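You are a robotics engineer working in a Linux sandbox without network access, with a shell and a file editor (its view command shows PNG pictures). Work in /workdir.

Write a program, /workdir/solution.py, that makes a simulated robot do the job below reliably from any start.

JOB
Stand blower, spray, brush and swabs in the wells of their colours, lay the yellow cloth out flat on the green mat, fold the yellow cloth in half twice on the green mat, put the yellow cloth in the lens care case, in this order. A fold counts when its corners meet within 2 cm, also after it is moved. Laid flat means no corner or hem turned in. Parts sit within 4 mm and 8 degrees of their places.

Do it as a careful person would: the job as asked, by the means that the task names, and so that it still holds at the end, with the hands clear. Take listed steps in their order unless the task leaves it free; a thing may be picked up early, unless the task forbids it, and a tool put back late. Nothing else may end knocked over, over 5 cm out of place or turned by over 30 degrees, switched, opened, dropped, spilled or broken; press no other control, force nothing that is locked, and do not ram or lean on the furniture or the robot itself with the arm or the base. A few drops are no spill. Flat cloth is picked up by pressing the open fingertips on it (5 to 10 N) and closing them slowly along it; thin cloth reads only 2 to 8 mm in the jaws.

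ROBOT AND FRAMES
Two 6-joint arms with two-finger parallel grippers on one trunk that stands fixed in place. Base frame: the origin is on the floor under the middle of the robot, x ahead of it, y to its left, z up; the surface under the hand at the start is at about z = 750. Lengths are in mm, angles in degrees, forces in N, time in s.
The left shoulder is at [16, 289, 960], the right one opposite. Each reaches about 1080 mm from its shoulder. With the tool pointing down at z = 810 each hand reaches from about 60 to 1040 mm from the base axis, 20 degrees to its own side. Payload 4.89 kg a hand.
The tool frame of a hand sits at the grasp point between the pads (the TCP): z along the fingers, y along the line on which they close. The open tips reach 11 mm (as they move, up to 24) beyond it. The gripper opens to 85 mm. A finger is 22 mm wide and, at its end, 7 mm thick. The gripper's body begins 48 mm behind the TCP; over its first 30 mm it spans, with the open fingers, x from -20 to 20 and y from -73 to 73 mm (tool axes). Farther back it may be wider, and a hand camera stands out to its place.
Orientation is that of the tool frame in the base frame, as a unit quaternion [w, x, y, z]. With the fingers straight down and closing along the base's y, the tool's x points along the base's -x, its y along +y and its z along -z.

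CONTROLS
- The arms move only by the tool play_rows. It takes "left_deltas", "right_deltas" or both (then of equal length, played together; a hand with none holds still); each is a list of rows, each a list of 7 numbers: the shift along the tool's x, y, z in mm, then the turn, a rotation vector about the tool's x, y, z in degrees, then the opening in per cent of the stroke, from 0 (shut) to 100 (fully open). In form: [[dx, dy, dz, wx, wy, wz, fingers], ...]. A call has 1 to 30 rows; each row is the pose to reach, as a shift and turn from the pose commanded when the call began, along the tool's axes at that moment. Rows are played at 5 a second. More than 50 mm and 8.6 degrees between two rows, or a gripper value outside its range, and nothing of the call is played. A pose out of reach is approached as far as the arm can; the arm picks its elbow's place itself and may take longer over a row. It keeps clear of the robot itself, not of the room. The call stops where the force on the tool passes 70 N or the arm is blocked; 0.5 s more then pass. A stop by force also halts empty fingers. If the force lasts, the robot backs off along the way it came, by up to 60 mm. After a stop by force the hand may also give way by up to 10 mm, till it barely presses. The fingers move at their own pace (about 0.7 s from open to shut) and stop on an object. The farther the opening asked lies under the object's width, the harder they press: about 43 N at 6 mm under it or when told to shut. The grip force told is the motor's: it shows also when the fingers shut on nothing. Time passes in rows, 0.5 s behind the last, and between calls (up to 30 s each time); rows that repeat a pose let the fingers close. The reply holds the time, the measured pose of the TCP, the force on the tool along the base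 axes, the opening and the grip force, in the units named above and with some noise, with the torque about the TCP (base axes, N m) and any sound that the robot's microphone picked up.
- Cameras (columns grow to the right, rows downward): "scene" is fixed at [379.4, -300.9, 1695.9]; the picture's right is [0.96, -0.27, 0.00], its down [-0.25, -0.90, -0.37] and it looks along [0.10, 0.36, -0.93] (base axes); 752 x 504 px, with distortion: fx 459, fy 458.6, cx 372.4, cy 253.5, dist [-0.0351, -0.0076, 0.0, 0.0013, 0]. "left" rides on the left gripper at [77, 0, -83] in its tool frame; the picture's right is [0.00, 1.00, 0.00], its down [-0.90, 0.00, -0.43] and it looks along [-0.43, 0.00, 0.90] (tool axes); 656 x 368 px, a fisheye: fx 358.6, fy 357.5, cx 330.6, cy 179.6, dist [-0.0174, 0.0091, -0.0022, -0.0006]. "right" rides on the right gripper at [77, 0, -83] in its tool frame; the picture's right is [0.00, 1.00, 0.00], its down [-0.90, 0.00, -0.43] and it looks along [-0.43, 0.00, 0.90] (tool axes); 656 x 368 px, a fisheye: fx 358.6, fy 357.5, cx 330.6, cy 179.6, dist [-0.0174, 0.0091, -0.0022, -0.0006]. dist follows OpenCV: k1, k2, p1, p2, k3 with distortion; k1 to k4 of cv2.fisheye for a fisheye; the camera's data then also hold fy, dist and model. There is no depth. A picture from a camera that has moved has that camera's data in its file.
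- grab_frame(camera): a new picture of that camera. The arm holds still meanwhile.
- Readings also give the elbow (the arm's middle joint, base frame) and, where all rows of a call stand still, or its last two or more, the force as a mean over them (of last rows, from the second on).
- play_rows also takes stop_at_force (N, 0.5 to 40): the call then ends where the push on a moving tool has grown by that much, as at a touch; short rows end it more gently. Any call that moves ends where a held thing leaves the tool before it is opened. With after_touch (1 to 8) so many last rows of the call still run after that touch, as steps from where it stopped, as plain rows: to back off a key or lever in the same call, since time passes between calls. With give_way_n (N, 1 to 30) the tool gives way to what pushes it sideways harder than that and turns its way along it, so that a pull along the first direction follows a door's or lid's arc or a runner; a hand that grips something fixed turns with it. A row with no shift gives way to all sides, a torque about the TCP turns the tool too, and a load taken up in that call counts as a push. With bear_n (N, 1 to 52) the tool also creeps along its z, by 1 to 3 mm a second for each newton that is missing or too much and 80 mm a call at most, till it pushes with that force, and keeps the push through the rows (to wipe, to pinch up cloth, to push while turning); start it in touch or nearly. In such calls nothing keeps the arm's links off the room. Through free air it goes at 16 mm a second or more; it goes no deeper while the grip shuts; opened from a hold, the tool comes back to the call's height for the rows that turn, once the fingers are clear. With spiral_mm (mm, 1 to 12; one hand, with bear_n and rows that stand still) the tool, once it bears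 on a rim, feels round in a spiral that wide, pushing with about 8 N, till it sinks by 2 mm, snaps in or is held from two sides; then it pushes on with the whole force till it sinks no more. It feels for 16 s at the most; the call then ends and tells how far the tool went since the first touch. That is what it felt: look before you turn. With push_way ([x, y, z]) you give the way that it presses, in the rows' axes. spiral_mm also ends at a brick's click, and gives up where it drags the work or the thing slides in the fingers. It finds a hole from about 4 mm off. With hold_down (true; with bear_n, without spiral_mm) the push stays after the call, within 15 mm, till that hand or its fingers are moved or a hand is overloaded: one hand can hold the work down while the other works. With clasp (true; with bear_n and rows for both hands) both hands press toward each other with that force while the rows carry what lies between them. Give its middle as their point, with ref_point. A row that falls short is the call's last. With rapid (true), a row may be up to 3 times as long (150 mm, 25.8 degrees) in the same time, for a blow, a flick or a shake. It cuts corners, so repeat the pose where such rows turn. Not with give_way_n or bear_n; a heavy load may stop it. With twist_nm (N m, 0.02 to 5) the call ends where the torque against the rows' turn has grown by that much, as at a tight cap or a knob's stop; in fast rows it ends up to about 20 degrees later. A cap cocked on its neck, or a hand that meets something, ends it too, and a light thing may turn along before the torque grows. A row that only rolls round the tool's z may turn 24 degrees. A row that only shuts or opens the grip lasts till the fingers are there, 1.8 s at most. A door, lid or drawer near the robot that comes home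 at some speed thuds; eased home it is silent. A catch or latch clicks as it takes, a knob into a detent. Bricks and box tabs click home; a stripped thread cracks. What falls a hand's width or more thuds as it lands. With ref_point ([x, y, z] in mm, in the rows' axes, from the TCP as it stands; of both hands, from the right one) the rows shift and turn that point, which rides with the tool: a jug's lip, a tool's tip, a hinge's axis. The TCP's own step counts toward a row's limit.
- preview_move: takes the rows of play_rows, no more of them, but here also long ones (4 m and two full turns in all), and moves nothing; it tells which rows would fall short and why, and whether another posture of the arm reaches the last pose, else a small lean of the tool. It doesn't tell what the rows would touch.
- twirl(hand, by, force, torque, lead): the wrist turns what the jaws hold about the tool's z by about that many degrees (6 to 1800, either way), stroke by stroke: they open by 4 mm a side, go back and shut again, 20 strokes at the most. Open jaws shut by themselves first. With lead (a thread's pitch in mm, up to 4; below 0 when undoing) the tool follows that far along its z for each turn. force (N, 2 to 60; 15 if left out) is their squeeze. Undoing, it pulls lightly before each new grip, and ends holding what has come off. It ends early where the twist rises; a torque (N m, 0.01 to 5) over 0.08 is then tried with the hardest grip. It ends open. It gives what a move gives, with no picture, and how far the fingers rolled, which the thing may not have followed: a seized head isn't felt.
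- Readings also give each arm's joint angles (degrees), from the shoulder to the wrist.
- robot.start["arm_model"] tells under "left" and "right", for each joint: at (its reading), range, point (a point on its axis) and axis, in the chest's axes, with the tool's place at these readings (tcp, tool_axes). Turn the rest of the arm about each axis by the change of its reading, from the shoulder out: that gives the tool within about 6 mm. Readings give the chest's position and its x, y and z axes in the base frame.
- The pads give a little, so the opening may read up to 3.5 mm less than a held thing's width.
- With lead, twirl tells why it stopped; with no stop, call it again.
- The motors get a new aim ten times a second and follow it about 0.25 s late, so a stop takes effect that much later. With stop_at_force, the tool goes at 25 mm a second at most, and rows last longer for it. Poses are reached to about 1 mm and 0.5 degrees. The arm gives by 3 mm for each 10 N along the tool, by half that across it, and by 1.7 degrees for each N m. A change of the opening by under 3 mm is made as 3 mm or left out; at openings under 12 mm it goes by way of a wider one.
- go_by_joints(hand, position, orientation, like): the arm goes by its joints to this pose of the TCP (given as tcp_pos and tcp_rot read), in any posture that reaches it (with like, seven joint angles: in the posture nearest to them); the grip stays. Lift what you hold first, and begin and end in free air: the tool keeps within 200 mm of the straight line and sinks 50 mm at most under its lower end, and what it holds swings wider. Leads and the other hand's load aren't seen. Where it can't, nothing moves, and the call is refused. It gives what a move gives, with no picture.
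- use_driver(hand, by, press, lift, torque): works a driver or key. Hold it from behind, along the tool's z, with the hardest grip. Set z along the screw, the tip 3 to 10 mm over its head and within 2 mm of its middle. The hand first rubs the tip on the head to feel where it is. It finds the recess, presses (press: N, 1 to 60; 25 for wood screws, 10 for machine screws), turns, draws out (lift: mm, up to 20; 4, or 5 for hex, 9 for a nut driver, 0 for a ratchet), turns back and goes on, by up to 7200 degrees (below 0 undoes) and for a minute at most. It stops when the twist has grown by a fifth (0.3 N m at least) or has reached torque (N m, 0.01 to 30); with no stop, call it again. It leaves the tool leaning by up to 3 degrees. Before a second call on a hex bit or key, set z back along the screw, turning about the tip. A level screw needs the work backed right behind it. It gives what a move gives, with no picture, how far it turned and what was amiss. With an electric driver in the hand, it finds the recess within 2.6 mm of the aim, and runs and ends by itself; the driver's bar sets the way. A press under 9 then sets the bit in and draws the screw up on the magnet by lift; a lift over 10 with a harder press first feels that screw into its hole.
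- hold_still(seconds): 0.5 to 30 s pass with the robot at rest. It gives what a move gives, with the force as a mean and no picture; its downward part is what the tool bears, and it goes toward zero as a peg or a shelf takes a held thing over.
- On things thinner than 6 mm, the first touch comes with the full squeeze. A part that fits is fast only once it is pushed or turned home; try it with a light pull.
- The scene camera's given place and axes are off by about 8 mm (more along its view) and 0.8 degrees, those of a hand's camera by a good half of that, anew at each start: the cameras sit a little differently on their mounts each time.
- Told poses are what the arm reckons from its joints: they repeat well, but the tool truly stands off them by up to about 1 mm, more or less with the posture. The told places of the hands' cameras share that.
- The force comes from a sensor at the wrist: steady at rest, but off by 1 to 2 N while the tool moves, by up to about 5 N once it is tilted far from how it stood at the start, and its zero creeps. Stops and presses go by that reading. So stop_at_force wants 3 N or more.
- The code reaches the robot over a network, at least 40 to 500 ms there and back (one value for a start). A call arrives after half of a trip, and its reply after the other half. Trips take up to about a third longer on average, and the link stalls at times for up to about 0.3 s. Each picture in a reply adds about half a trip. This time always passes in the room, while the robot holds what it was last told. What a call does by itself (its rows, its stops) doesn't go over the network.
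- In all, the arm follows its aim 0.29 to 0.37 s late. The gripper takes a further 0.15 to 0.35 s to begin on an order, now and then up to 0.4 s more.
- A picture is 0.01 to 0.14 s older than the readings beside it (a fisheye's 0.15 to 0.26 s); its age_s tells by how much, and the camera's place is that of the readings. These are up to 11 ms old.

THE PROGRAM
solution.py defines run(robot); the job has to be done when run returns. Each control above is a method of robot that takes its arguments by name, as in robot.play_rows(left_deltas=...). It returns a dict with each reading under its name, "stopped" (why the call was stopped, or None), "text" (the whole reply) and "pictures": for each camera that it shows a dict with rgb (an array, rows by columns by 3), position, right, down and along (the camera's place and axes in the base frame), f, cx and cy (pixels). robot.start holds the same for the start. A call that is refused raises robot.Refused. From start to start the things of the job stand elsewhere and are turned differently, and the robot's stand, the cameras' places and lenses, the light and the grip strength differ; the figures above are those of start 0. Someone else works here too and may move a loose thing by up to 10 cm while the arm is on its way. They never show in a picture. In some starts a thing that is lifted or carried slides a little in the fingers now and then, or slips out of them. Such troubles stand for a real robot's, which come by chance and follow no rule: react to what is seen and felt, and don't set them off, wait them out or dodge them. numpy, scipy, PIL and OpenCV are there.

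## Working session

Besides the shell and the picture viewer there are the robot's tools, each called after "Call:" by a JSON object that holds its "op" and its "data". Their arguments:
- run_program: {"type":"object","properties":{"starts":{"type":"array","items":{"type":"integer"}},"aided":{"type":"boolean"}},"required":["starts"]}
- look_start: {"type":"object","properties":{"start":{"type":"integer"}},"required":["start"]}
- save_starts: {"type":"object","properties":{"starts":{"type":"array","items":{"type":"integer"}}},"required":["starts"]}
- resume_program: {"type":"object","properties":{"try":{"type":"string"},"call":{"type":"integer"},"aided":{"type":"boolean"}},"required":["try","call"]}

Start 0 reads:
time_s: 0.0
left_tcp_pos: [597.4, 97.6, 1074.7]
left_tcp_rot: [-0.003, -0.004, 1.0, -0.002]
left_contact_force: [0.0, 0.0, 0.0]
left_moment: [0.0, 0.0, 0.0]
left_width: 85.1
left_grasp_force: 0.0
left_joint angles: [18.5, 16.9, 0.0, 80.3, 97.1, 89.7, 19.0]
left_elbow: [174.9, 373.9, 1367.1]
right_tcp_pos: [643.7, -316.0, 1030.2]
right_tcp_rot: [0.0, 0.0, 1.0, 0.0]
right_contact_force: [0.0, 0.0, 0.0]
right_moment: [0.0, 0.0, 0.0]
right_width: 85.1
right_grasp_force: 0.1
right_joint angles: [-2.9, 13.5, 0.0, 91.5, 104.9, 90.0, -2.9]
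right_elbow: [158.9, -417.9, 1373.0]
chest position: [0.1, 0.0, 960.0]
chest axes: [[1.0, -0.0002, 0.0], [0.0002, 1.0, 0.0], [0.0, 0.0, 1.0]]
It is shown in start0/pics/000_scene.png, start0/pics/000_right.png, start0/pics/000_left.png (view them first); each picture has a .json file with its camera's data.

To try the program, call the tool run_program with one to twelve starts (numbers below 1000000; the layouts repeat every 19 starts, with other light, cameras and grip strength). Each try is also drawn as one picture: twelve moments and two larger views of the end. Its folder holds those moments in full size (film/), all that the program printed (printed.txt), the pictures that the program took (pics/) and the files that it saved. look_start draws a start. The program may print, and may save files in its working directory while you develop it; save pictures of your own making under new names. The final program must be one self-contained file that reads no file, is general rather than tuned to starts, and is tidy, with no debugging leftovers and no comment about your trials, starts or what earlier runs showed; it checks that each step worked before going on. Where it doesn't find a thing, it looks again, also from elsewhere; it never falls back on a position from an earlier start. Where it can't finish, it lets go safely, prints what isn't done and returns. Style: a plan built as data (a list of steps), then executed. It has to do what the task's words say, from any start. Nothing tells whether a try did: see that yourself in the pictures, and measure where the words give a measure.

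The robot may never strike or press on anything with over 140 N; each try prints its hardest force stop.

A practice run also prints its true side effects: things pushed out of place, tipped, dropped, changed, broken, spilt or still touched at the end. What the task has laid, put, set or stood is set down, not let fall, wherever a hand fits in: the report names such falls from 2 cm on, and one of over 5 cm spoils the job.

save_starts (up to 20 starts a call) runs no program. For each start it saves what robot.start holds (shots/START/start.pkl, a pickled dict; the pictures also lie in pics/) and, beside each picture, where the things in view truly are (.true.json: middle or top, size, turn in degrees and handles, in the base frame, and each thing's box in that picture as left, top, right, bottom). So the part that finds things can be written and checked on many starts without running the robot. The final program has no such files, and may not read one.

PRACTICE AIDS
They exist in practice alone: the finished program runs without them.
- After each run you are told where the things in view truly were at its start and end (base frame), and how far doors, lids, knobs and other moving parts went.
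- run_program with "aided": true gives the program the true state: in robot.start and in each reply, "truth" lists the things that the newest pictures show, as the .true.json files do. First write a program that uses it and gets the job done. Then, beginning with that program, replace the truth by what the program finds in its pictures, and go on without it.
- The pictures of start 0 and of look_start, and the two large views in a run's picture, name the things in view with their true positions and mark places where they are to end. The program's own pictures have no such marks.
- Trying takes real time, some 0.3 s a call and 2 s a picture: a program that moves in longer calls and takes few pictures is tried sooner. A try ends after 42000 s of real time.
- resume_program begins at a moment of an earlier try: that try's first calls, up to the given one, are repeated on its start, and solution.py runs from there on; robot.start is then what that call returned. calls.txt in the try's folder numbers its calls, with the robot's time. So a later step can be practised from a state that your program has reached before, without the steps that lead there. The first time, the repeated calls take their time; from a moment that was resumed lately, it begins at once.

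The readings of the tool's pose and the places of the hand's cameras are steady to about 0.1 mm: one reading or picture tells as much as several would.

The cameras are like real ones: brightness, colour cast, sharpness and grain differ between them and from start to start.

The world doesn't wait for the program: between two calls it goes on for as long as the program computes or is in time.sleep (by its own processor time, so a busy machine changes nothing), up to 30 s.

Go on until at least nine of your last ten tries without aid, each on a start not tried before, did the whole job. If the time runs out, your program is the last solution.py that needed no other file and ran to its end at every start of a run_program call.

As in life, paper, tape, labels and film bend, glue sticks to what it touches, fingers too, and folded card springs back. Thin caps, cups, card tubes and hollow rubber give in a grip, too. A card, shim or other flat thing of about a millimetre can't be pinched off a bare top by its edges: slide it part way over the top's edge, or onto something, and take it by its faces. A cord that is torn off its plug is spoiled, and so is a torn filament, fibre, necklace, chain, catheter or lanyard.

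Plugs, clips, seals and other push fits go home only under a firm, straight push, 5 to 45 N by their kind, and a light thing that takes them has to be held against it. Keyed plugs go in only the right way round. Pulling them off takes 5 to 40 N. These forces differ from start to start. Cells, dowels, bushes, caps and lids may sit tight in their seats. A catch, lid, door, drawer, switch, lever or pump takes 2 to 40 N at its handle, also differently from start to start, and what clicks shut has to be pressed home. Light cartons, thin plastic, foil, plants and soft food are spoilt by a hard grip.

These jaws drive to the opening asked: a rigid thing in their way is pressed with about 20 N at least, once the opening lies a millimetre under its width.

```bash
cd /workdir; ls -laR . | head -50; cat start0/pics/*.json; nproc; free -g; python3 -c "import cv2, numpy, scipy; print(cv2.__version__, numpy.__version__, scipy.__version__)"; pip list 2>/dev/null
```

```text
.:
total 16
drwxr-xr-x  4 agent agent 4096 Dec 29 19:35 .
drwxr-xr-x 22 root  root  4096 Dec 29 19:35 ..
drwxr-xr-x  2 agent agent 4096 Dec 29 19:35 pics
drwxr-xr-x  3 agent agent 4096 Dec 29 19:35 start0

./pics:
total 8
drwxr-xr-x 2 agent agent 4096 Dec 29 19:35 .
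drwxr-xr-x 4 agent agent 4096 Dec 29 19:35 ..

./start0:
total 12
drwxr-xr-x 3 agent agent 4096 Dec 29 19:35 .
drwxr-xr-x 4 agent agent 4096 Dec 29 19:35 ..
drwxr-xr-x 2 agent agent 4096 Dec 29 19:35 pics

./start0/pics:
total 1212
drwxr-xr-x 2 agent agent   4096 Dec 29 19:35 .
drwxr-xr-x 3 agent agent   4096 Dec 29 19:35 ..
-rw-r--r-- 1 agent agent    271 Jan  1  1970 000_left.json
-rw-r--r-- 1 agent agent 318807 Jan  1  1970 000_left.png
-rw-r--r-- 1 agent agent    274 Jan  1  1970 000_right.json
-rw-r--r-- 1 agent agent 334531 Jan  1  1970 000_right.png
-rw-r--r-- 1 agent agent    273 Jan  1  1970 000_scene.json
-rw-r--r-- 1 agent agent 561385 Jan  1  1970 000_scene.png
{"position": [521.4, 96.2, 1158.0], "right": [-0.0086, 1.0, -0.0037], "down": [0.9043, 0.0094, 0.4268], "along": [0.4268, 0.0003, -0.9044], "f": 358.6, "cx": 330.6, "cy": 179.6, "fy": 357.5, "dist": [-0.0174, 0.0091, -0.0022, -0.0006], "model": "fisheye", "age_s": 0.208}{"position": [567.7, -316.3, 1113.9], "right": [0.0005, 1.0, -0.0006], "down": [0.9024, -0.0003, 0.4309], "along": [0.4309, -0.0009, -0.9024], "f": 358.6, "cx": 330.6, "cy": 179.6, "fy": 357.5, "dist": [-0.0174, 0.0091, -0.0022, -0.0006], "model": "fisheye", "age_s": 0.175}{"position": [379.4, -300.9, 1695.9], "right": [0.9634, -0.2682, 0.0], "down": [-0.2493, -0.8955, -0.3687], "along": [0.0989, 0.3551, -0.9296], "f": 459.0, "cx": 372.4, "cy": 253.5, "fy": 458.6, "dist": [-0.0351, -0.0076, 0.0, 0.0013, 0], "model": "radial", "age_s": 0.094}2
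               total        used        free      shared  buff/cache   available
Mem:               3           0           3           0           0           3
Swap:              0           0           0
4.12.0 2.3.5 1.16.1
```

View /workdir/start0/pics/000_scene.png

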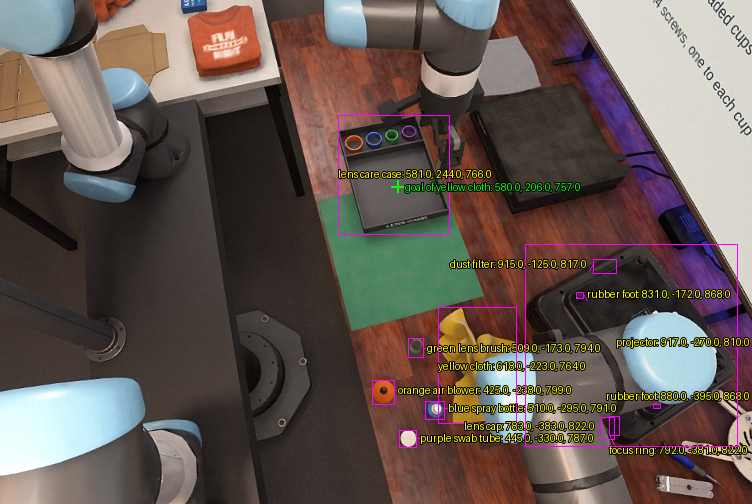

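View /workdir/start0/pics/000_right.png

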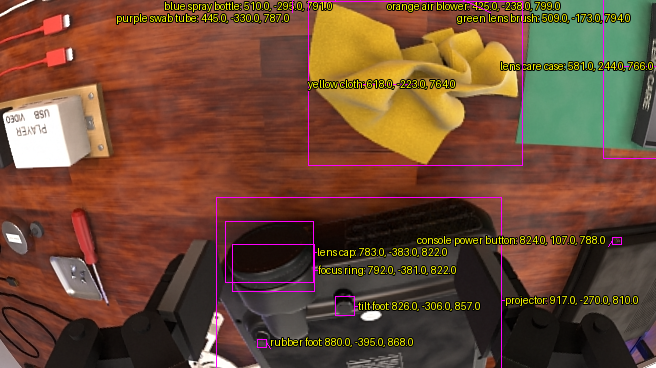

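View /workdir/start0/pics/000_left.png

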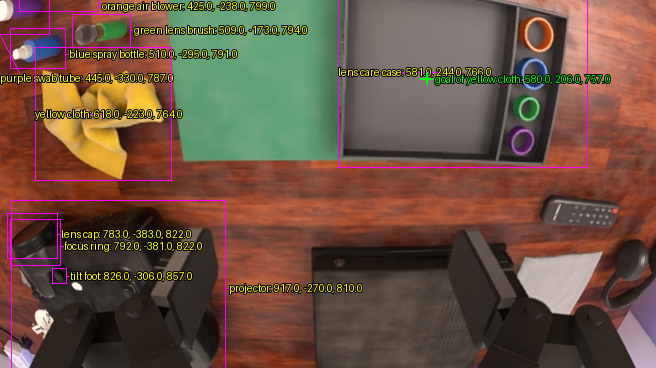

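Call:
{"op": "save_starts", "data": {"starts": [0,1,2,3,4,5,6,7,8,9,10,11,12,13,14,15,16,17,18]}}

```text
shots/0: start.pkl, pics/000_scene.true.json, pics/000_right.true.json, pics/000_left.true.json
shots/1: start.pkl, pics/000_scene.true.json, pics/000_right.true.json, pics/000_left.true.json
shots/2: start.pkl, pics/000_scene.true.json, pics/000_right.true.json, pics/000_left.true.json
shots/3: start.pkl, pics/000_scene.true.json, pics/000_right.true.json, pics/000_left.true.json
shots/4: start.pkl, pics/000_scene.true.json, pics/000_right.true.json, pics/000_left.true.json
shots/5: start.pkl, pics/000_scene.true.json, pics/000_right.true.json, pics/000_left.true.json
shots/6: start.pkl, pics/000_scene.true.json, pics/000_right.true.json, pics/000_left.true.json
shots/7: start.pkl, pics/000_scene.true.json, pics/000_right.true.json, pics/000_left.true.json
shots/8: start.pkl, pics/000_scene.true.json, pics/000_right.true.json, pics/000_left.true.json
shots/9: start.pkl, pics/000_scene.true.json, pics/000_right.true.json, pics/000_left.true.json
shots/10: start.pkl, pics/000_scene.true.json, pics/000_right.true.json, pics/000_left.true.json
shots/11: start.pkl, pics/000_scene.true.json, pics/000_right.true.json, pics/000_left.true.json
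shots/12: start.pkl, pics/000_scene.true.json, pics/000_right.true.json, pics/000_left.true.json
shots/13: start.pkl, pics/000_scene.true.json, pics/000_right.true.json, pics/000_left.true.json
shots/14: start.pkl, pics/000_scene.true.json, pics/000_right.true.json, pics/000_left.true.json
shots/15: start.pkl, pics/000_scene.true.json, pics/000_right.true.json, pics/000_left.true.json
shots/16: start.pkl, pics/000_scene.true.json, pics/000_right.true.json, pics/000_left.true.json
shots/17: start.pkl, pics/000_scene.true.json, pics/000_right.true.json, pics/000_left.true.json
shots/18: start.pkl, pics/000_scene.true.json, pics/000_right.true.json, pics/000_left.true.json
```

```bash
cd /workdir; ls shots/0 shots/0/pics; cat shots/0/pics/000_scene.true.json; python3 -c "
import pickle
s=pickle.load(open('shots/0/start.pkl','rb'))
for k,v in s.items():
    if k=='pictures':
        for c,p in v.items(): print(c,{a:(b if a!='rgb' else b.shape) for a,b in p.items()})
    else: print(k,':',v)
"
```

```text
shots/0:
pics
start.pkl

shots/0/pics:
000_left.json
000_left.png
000_left.true.json
000_right.json
000_right.png
000_right.true.json
000_scene.json
000_scene.png
000_scene.true.json
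{"time_s": 0.0, "things": [{"name": "lens care case", "centre": [581.0, 244.0, 766.0], "size": [200.0, 275.0, 28.0], "yaw": -1.0, "tilt": 1, "foot_top_z": [750.0, 781.0], "box": [338, 115, 449, 234]}, {"name": "orange air blower", "centre": [425.0, -238.0, 799.0], "size": [44.0, 44.0, 98.0], "yaw": 104.0, "tilt": 0, "foot_top_z": [750.0, 848.0], "box": [372, 380, 394, 404]}, {"name": "blue spray bottle", "centre": [510.0, -295.0, 791.0], "size": [30.0, 30.0, 83.0], "yaw": 121.0, "tilt": 0, "foot_top_z": [750.0, 833.0], "box": [425, 401, 444, 419]}, {"name": "green lens brush", "centre": [509.0, -173.0, 794.0], "size": [23.0, 23.0, 88.0], "yaw": -173.0, "tilt": 0, "foot_top_z": [750.0, 838.0], "box": [408, 338, 423, 357]}, {"name": "purple swab tube", "centre": [445.0, -330.0, 787.0], "size": [28.0, 28.0, 74.0], "yaw": 134.0, "tilt": 0, "foot_top_z": [750.0, 824.0], "box": [399, 430, 416, 447]}, {"name": "yellow cloth", "centre": [618.0, -223.0, 764.0], "corners": [[720.0, -211.0, 751.0], [588.0, -128.0, 754.0], [543.0, -328.0, 751.0], [633.0, -334.0, 758.0]], "top_z": 800.0, "own_corners": [[629.0, -134.0, 751.0], [566.0, -193.0, 751.0], [543.0, -328.0, 751.0], [720.0, -211.0, 751.0]], "lies_open": 0.39, "box": [438, 307, 516, 423]}, {"name": "green mat", "top": [544.0, 60.0, 752.0], "size": [320.0, 296.0], "yaw": -90.0}, {"name": "lens care case", "top": [580.0, 206.0, 757.0], "size": [188.0, 188.0], "yaw": -1.0}, {"name": "tilt foot", "centre": [826.0, -306.0, 857.0], "size": [18.0, 18.0, 18.0], "yaw": -78.0, "tilt": 0, "foot_top_z": [848.0, 866.0]}, {"name": "lens cap", "centre": [783.0, -383.0, 822.0], "size": [90.0, 90.0, 8.0], "yaw": -78.0, "tilt": 90, "foot_top_z": [777.0, 867.0], "box": [601, 417, 614, 439]}, {"name": "focus ring", "centre": [792.0, -381.0, 822.0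], "handles": [[793.0, -381.0, 822.0]], "moves": "turns", "axis": [-0.98, -0.22, 0.0], "pivot": [799.0, -380.0, 822.0], "now": 20.0, "shut_open": [0.0, 120.0], "box": [609, 416, 619, 435]}, {"name": "rubber foot", "centre": [831.0, -172.0, 868.0], "size": [10.0, 10.0, 5.0], "yaw": -78.0, "tilt": 0, "foot_top_z": [865.0, 870.0], "box": [576, 292, 583, 298]}, {"name": "rubber foot", "centre": [880.0, -395.0, 868.0], "size": [10.0, 10.0, 5.0], "yaw": -78.0, "tilt": 0, "foot_top_z": [865.0, 870.0], "box": [653, 404, 660, 408]}, {"name": "projector", "centre": [917.0, -270.0, 810.0], "size": [320.0, 281.0, 120.0], "yaw": -78.0, "tilt": 0, "foot_top_z": [750.0, 870.0], "box": [525, 244, 737, 446]}, {"name": "console power button", "centre": [824.0, 107.0, 788.0], "handles": [[822.0, 107.0, 788.0]], "moves": "slides", "axis": [1.0, 0.0, 0.0], "now": -0.0, "shut_open": [0.0, 2.0]}, {"name": "dust filter", "centre": [915.0, -125.0, 817.0], "size": [7.0, 51.0, 74.0], "yaw": -78.0, "tilt": 0, "foot_top_z": [780.0, 855.0], "handles": [[915.0, -125.0, 852.0]], "box": [593, 259, 616, 273]}]}stopped : None
text : time_s: 0.0
left_tcp_pos: [597.4, 97.6, 1074.7]
left_tcp_rot: [-0.003, -0.004, 1.0, -0.002]
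left_contact_force: [0.0, 0.0, 0.0]
left_moment: [0.0, 0.0, 0.0]
left_width: 85.1
left_grasp_force: 0.0
left_joint angles: [18.5, 16.9, 0.0, 80.3, 97.1, 89.7, 19.0]
left_elbow: [174.9, 373.9, 1367.1]
right_tcp_pos: [643.7, -316.0, 1030.2]
right_tcp_rot: [0.0, 0.0, 1.0, 0.0]
right_contact_force: [0.0, 0.0, 0.0]
right_moment: [0.0, 0.0, 0.0]
right_width: 85.1
right_grasp_force: 0.1
right_joint angles: [-2.9, 13.5, 0.0, 91.5, 104.9, 90.0, -2.9]
right_elbow: [158.9, -417.9, 1373.0]
chest position: [0.1, 0.0, 960.0]
chest axes: [[1.0, -0.0002, 0.0], [0.0002, 1.0, 0.0], [0.0, 0.0, 1.0]]
time_s : 0.0
left_tcp_pos : [597.4, 97.6, 1074.7]
left_tcp_rot : [-0.003, -0.004, 1.0, -0.002]
left_contact_force : [0.0, 0.0, 0.0]
left_moment : [0.0, 0.0, 0.0]
left_width : 85.1
left_grasp_force : 0.0
left_joint angles : [18.5, 16.9, 0.0, 80.3, 97.1, 89.7, 19.0]
left_elbow : [174.9, 373.9, 1367.1]
right_tcp_pos : [643.7, -316.0, 1030.2]
right_tcp_rot : [0.0, 0.0, 1.0, 0.0]
right_contact_force : [0.0, 0.0, 0.0]
right_moment : [0.0, 0.0, 0.0]
right_width : 85.1
right_grasp_force : 0.1
right_joint angles : [-2.9, 13.5, 0.0, 91.5, 104.9, 90.0, -2.9]
right_elbow : [158.9, -417.9, 1373.0]
chest position : [0.1, 0.0, 960.0]
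chest axes : [[1.0, -0.0002, 0.0], [0.0002, 1.0, 0.0], [0.0, 0.0, 1.0]]
scene {'position': array([ 379.4, -300.9, 1695.9]), 'right': array([ 0.9634, -0.2682,  0.    ]), 'down': array([-0.2493, -0.8955, -0.3687]), 'along': array([ 0.0989,  0.3551, -0.9296]), 'f': 459.0, 'cx': 372.4, 'cy': 253.5, 'fy': 458.6, 'dist': array([-0.0351, -0.0076,  0.    ,  0.0013,  0.    ]), 'model': 'radial', 'age_s': 0.094, 'rgb': (504, 752, 3)}
right {'position': array([ 567.7, -316.3, 1113.9]), 'right': array([ 5.e-04,  1.e+00, -6.e-04]), 'down': array([ 9.024e-01, -3.000e-04,  4.309e-01]), 'along': array([ 4.309e-01, -9.000e-04, -9.024e-01]), 'f': 358.6, 'cx': 330.6, 'cy': 179.6, 'fy': 357.5, 'dist': array([-0.0174,  0.0091, -0.0022, -0.0006]), 'model': 'fisheye', 'age_s': 0.175, 'rgb': (368, 656, 3)}
left {'position': array([ 521.4,   96.2, 1158. ]), 'right': array([-0.0086,  1.    , -0.0037]), 'down': array([0.9043, 0.0094, 0.4268]), 'along': array([ 4.268e-01,  3.000e-04, -9.044e-01]), 'f': 358.6, 'cx': 330.6, 'cy': 179.6, 'fy': 357.5, 'dist': array([-0.0174,  0.0091, -0.0022, -0.0006]), 'model': 'fisheye', 'age_s': 0.208, 'rgb': (368, 656, 3)}
arm_model : {'left': {'at': [18.52, 16.93, 0.0, 80.32, 97.05, 89.75, 19.02], 'range': [[-170.0, 170.0], [-95.0, 112.0], [0.0, 0.0], [2.0, 164.0], [-66.0, 273.0], [-170.0, 170.0], [-175.0, 175.0]], 'point': [[60.0, 420.0, 0.0], [16.2, 289.1, 0.0], [16.2, 289.1, 0.0], [175.1, 374.1, 406.6], [543.9, 250.5, 357.1], [503.5, 130.1, 357.1], [597.9, 98.0, 256.8]], 'axis': [[0.0, 0.0, -1.0], [0.3176, 0.9482, 0.0], [0.0, 0.0, 0.0], [0.3176, 0.9482, 0.0], [-0.3176, -0.9482, 0.0], [0.9482, -0.3176, -0.0034], [0.0046, 0.0031, 1.0]], 'slides': [False, False, False, False, False, False, False], 'tcp': [597.2, 97.6, 114.8], 'tool_axes': [[-1.0, -0.0088, 0.0046],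 [-0.0088, 1.0, -0.0031], [-0.0046, -0.0031, -1.0]]}, 'right': {'at': [-2.94, 13.48, 0.0, 91.47, 104.92, 90.0, -2.92], 'range': [[-170.0, 170.0], [-95.0, 112.0], [0.0, 0.0], [2.0, 164.0], [-66.0, 273.0], [-170.0, 170.0], [-175.0, 175.0]], 'point': [[60.0, -420.0, 0.0], [67.1, -282.2, 0.0], [67.1, -282.2, 0.0], [159.3, -418.1, 413.3], [537.5, -437.5, 312.2], [544.0, -310.7, 312.2], [643.9, -315.8, 212.2]], 'axis': [[0.0, 0.0, 1.0], [0.0513, 0.9987, 0.0], [0.0, 0.0, 0.0], [0.0513, 0.9987, 0.0], [-0.0513, -0.9987, 0.0], [-0.9987, 0.0513, 0.0004], [-0.0004, 0.0, -1.0]], 'slides': [False, False, False, False, False, False, False], 'tcp': [643.8, -315.8, 70.1], 'tool_axes': [[-1.0, 0.0003, 0.0004], [0.0003, 1.0, 0.0], [-0.0004, 0.0, -1.0]]}}
```

```bash
cd /workdir; cat > summ.py <<'E'
import json,pickle,sys
for s in range(19):
    T={}
    for c in ['scene','left','right']:
        for t in json.load(open(f'shots/{s}/pics/000_{c}.true.json'))['things']:
            T.setdefault((t['name'],'top' in t),t)
    st=pickle.load(open(f'shots/{s}/start.pkl','rb'))
    print('==',s,'L',st['left_tcp_pos'],'R',st['right_tcp_pos'],'chest',st['chest position'],'cam',st['pictures']['scene']['position'], st['pictures']['scene']['f'])
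    for (n,top),t in T.items():
        if any(k in n for k in ['case','blower','spray','brush','swab','cloth','mat','projector']):
            print('   ',n,{k:v for k,v in t.items() if k in('centre','top','size','yaw','lies_open','top_z')})
    print('    others',[n for (n,top) in T if not any(k in n for k in ['case','blower','spray','brush','swab','cloth','mat','projector'])])
E
python3 summ.py > summ.txt; head -70 summ.txt
python3 -c "
from PIL import Image
import pickle
for part in range(2):
  W=Image.new('RGB',(752*3,504*3))
  for i in range(9):
    s=part*9+i+1
    st=pickle.load(open(f'shots/{s}/start.pkl','rb'))
    W.paste(Image.fromarray(st['pictures']['scene']['rgb']),((i%3)*752,(i//3)*504))
  W.save(f'/tmp/m{part}.jpg',quality=90)
"
```

```text
== 0 L [597.4, 97.6, 1074.7] R [643.7, -316.0, 1030.2] chest [0.1, 0.0, 960.0] cam [ 379.4 -300.9 1695.9] 459.0
    lens care case {'centre': [581.0, 244.0, 766.0], 'size': [200.0, 275.0, 28.0], 'yaw': -1.0}
    orange air blower {'centre': [425.0, -238.0, 799.0], 'size': [44.0, 44.0, 98.0], 'yaw': 104.0}
    blue spray bottle {'centre': [510.0, -295.0, 791.0], 'size': [30.0, 30.0, 83.0], 'yaw': 121.0}
    green lens brush {'centre': [509.0, -173.0, 794.0], 'size': [23.0, 23.0, 88.0], 'yaw': -173.0}
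    purple swab tube {'centre': [445.0, -330.0, 787.0], 'size': [28.0, 28.0, 74.0], 'yaw': 134.0}
    yellow cloth {'centre': [618.0, -223.0, 764.0], 'top_z': 800.0, 'lies_open': 0.39}
    green mat {'top': [544.0, 60.0, 752.0], 'size': [320.0, 296.0], 'yaw': -90.0}
    lens care case {'top': [580.0, 206.0, 757.0], 'size': [188.0, 188.0], 'yaw': -1.0}
    projector {'centre': [917.0, -270.0, 810.0], 'size': [320.0, 281.0, 120.0], 'yaw': -78.0}
    others ['tilt foot', 'lens cap', 'focus ring', 'rubber foot', 'console power button', 'dust filter']
== 1 L [595.5, 108.1, 1090.4] R [598.0, -426.1, 1095.3] chest [0.0, -0.1, 960.1] cam [ 243.1   -2.9 1748.5] 593.0
    lens care case {'centre': [565.0, 178.0, 766.0], 'size': [200.0, 275.0, 28.0], 'yaw': 69.0}
    orange air blower {'centre': [445.0, -235.0, 799.0], 'size': [44.0, 44.0, 98.0], 'yaw': 171.0}
    blue spray bottle {'centre': [514.0, -248.0, 791.0], 'size': [30.0, 30.0, 83.0], 'yaw': 105.0}
    green lens brush {'centre': [437.0, -326.0, 794.0], 'size': [23.0, 23.0, 88.0], 'yaw': -83.0}
    purple swab tube {'centre': [509.0, -396.0, 787.0], 'size': [28.0, 28.0, 74.0], 'yaw': -1.0}
    yellow cloth {'centre': [639.0, -291.0, 763.0], 'top_z': 795.0, 'lies_open': 0.4}
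    green mat {'top': [544.0, 10.0, 752.0], 'size': [320.0, 296.0], 'yaw': -90.0}
    lens care case {'top': [600.0, 164.0, 757.0], 'size': [188.0, 188.0], 'yaw': 69.0}
    projector {'centre': [917.0, -320.0, 810.0], 'size': [320.0, 281.0, 120.0], 'yaw': -78.0}
    others ['lens cap', 'focus ring', 'tilt foot', 'console power button', 'rubber foot', 'red video plug']
== 2 L [536.3, 163.9, 1063.9] R [629.4, -379.3, 1007.9] chest [0.1, 0.1, 960.0] cam [ 644.6  -49.9 1811.7] 626.2
    lens care case {'centre': [632.0, 308.0, 765.0], 'size': [200.0, 275.0, 28.0], 'yaw': 0.0}
    orange air blower {'centre': [570.0, -324.0, 799.0], 'size': [44.0, 44.0, 98.0], 'yaw': -5.0}
    blue spray bottle {'centre': [489.0, -293.0, 791.0], 'size': [30.0, 30.0, 83.0], 'yaw': -83.0}
    green lens brush {'centre': [546.0, -163.0, 794.0], 'size': [23.0, 23.0, 88.0], 'yaw': 32.0}
    purple swab tube {'centre': [628.0, -374.0, 787.0], 'size': [28.0, 28.0, 74.0], 'yaw': 69.0}
    yellow cloth {'centre': [674.0, -245.0, 764.0], 'top_z': 797.0, 'lies_open': 0.33}
    green mat {'top': [594.0, 60.0, 752.0], 'size': [320.0, 296.0], 'yaw': -90.0}
    lens care case {'top': [632.0, 270.0, 757.0], 'size': [188.0, 188.0], 'yaw': 0.0}
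    others ['lens cap', 'focus ring', 'tilt foot', 'rubber foot', 'red video plug', 'white power plug']
== 3 L [568.0, 213.7, 1014.9] R [601.2, -293.5, 1054.8] chest [-0.0, -0.1, 959.9] cam [ 818.6 -137.7 1795.2] 531.4
    lens care case {'centre': [794.0, 278.0, 765.0], 'size': [200.0, 275.0, 28.0], 'yaw': 92.0}
    orange air blower {'centre': [616.0, -124.0, 799.0], 'size': [44.0, 44.0, 98.0], 'yaw': -109.0}
    blue spray bottle {'centre': [660.0, -202.0, 791.0], 'size': [30.0, 30.0, 83.0], 'yaw': -82.0}
    green lens brush {'centre': [684.0, -360.0, 794.0], 'size': [23.0, 23.0, 88.0], 'yaw': -44.0}
    purple swab tube {'centre': [646.0, -422.0, 787.0], 'size': [28.0, 28.0, 74.0], 'yaw': -69.0}
    yellow cloth {'centre': [736.0, -294.0, 764.0], 'top_z': 811.0, 'lies_open': 0.36}
    green mat {'top': [694.0, 60.0, 752.0], 'size': [320.0, 296.0], 'yaw': -90.0}
    lens care case {'top': [831.0, 280.0, 756.0], 'size': [188.0, 188.0], 'yaw': 92.0}
    others ['lens cap', 'focus ring', 'tilt foot', 'rubber foot']
== 4 L [515.9, 220.7, 1064.2] R [591.8, -232.0, 1073.2] chest [-0.2, -0.0, 959.9] cam [ 660.8  192.6 1818.6] 509.2
    lens care case {'centre': [523.0, 428.0, 764.0], 'size': [200.0, 275.0, 28.0], 'yaw': 93.0}
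    orange air blower {'centre': [439.0, -151.0, 799.0], 'size': [44.0, 44.0, 98.0], 'yaw': -53.0}
    blue spray bottle {'centre': [507.0, -338.0, 791.0], 'size': [30.0, 30.0, 83.0], 'yaw': -77.0}
    green lens brush {'centre': [398.0, -89.0, 794.0], 'size': [23.0, 23.0, 88.0], 'yaw': 117.0}
    purple swab tube {'centre': [481.0, -261.0, 787.0], 'size': [28.0, 28.0, 74.0], 'yaw': 85.0}
    yellow cloth {'centre': [589.0, -212.0, 765.0], 'top_z': 802.0, 'lies_open': 0.35}
    green mat {'top': [494.0, 110.0, 752.0], 'size': [320.0, 296.0], 'yaw': -90.0}
    lens care case {'top': [560.0, 430.0, 755.0], 'size': [188.0, 188.0], 'yaw': 93.0}
    projector {'centre': [867.0, -220.0, 810.0], 'size': [320.0, 281.0, 120.0], 'yaw': -78.0}
    others ['tilt foot', 'rubber foot', 'lens cap', 'focus ring', 'console power button', 'dust filter']
== 5 L [529.6, 183.6, 1032.7] R [569.6, -246.9, 1015.3] chest [-0.0, 0.1, 960.1] cam [ 727.   178.7 1825.2] 638.7
    lens care case {'centre': [655.0, 334.0, 765.0], 'size': [200.0, 275.0, 28.0], 'yaw': 18.0}
    orange air blower {'centre': [534.0, -201.0, 799.0], 'size': [44.0, 44.0, 98.0], 'yaw': 83.0}
    blue spray bottle {'centre': [614.0, -150.0, 791.0], 'size': [30.0, 30.0, 83.0], 'yaw': 131.0}
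    green lens brush {'centre': [590.0, -218.0, 794.0], 'size': [23.0, 23.0, 88.0], 'yaw': -27.0}
    purple swab tube {'centre': [609.0, -388.0, 787.0], 'size': [28.0, 28.0, 74.0], 'yaw': -173.0}
    yellow cloth {'centre': [719.0, -285.0, 763.0], 'top_z': 798.0, 'lies_open': 0.38}
    green mat {'top': [644.0, 60.0, 752.0], 'size': [320.0, 296.0], 'yaw': -90.0}
    lens care case {'top': [667.0, 298.0, 756.0], 'size': [188.0, 188.0], 'yaw': 18.0}
    others ['lens cap', 'tilt foot', 'rubber foot', 'focus ring']
== 6 L [642.2, 169.9, 1025.9] R [626.3, -489.2, 1008.1] chest [0.0, 0.2, 960.2] cam [ 456.3 -189.  1780.3] 466.8
    lens care case {'centre': [779.0, 188.0, 766.0], 'size': [200.0, 275.0, 28.0], 'yaw': -112.0}
    orange air blower {'centre': [614.0, -219.0, 799.0], 'size': [44.0, 44.0, 98.0], 'yaw': 144.0}
    blue spray bottle {'centre': [587.0, -313.0, 791.0], 'size': [30.0, 30.0, 83.0], 'yaw': 30.0}
    green lens brush {'centre': [746.0, -441.0, 794.0], 'size': [23.0, 23.0, 88.0], 'yaw': 32.0}
    purple swab tube {'centre': [692.0, -414.0, 787.0], 'size': [28.0, 28.0, 74.0], 'yaw': -162.0}
    yellow cloth {'centre': [755.0, -268.0, 765.0], 'top_z': 800.0, 'lies_open': 0.39}
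```

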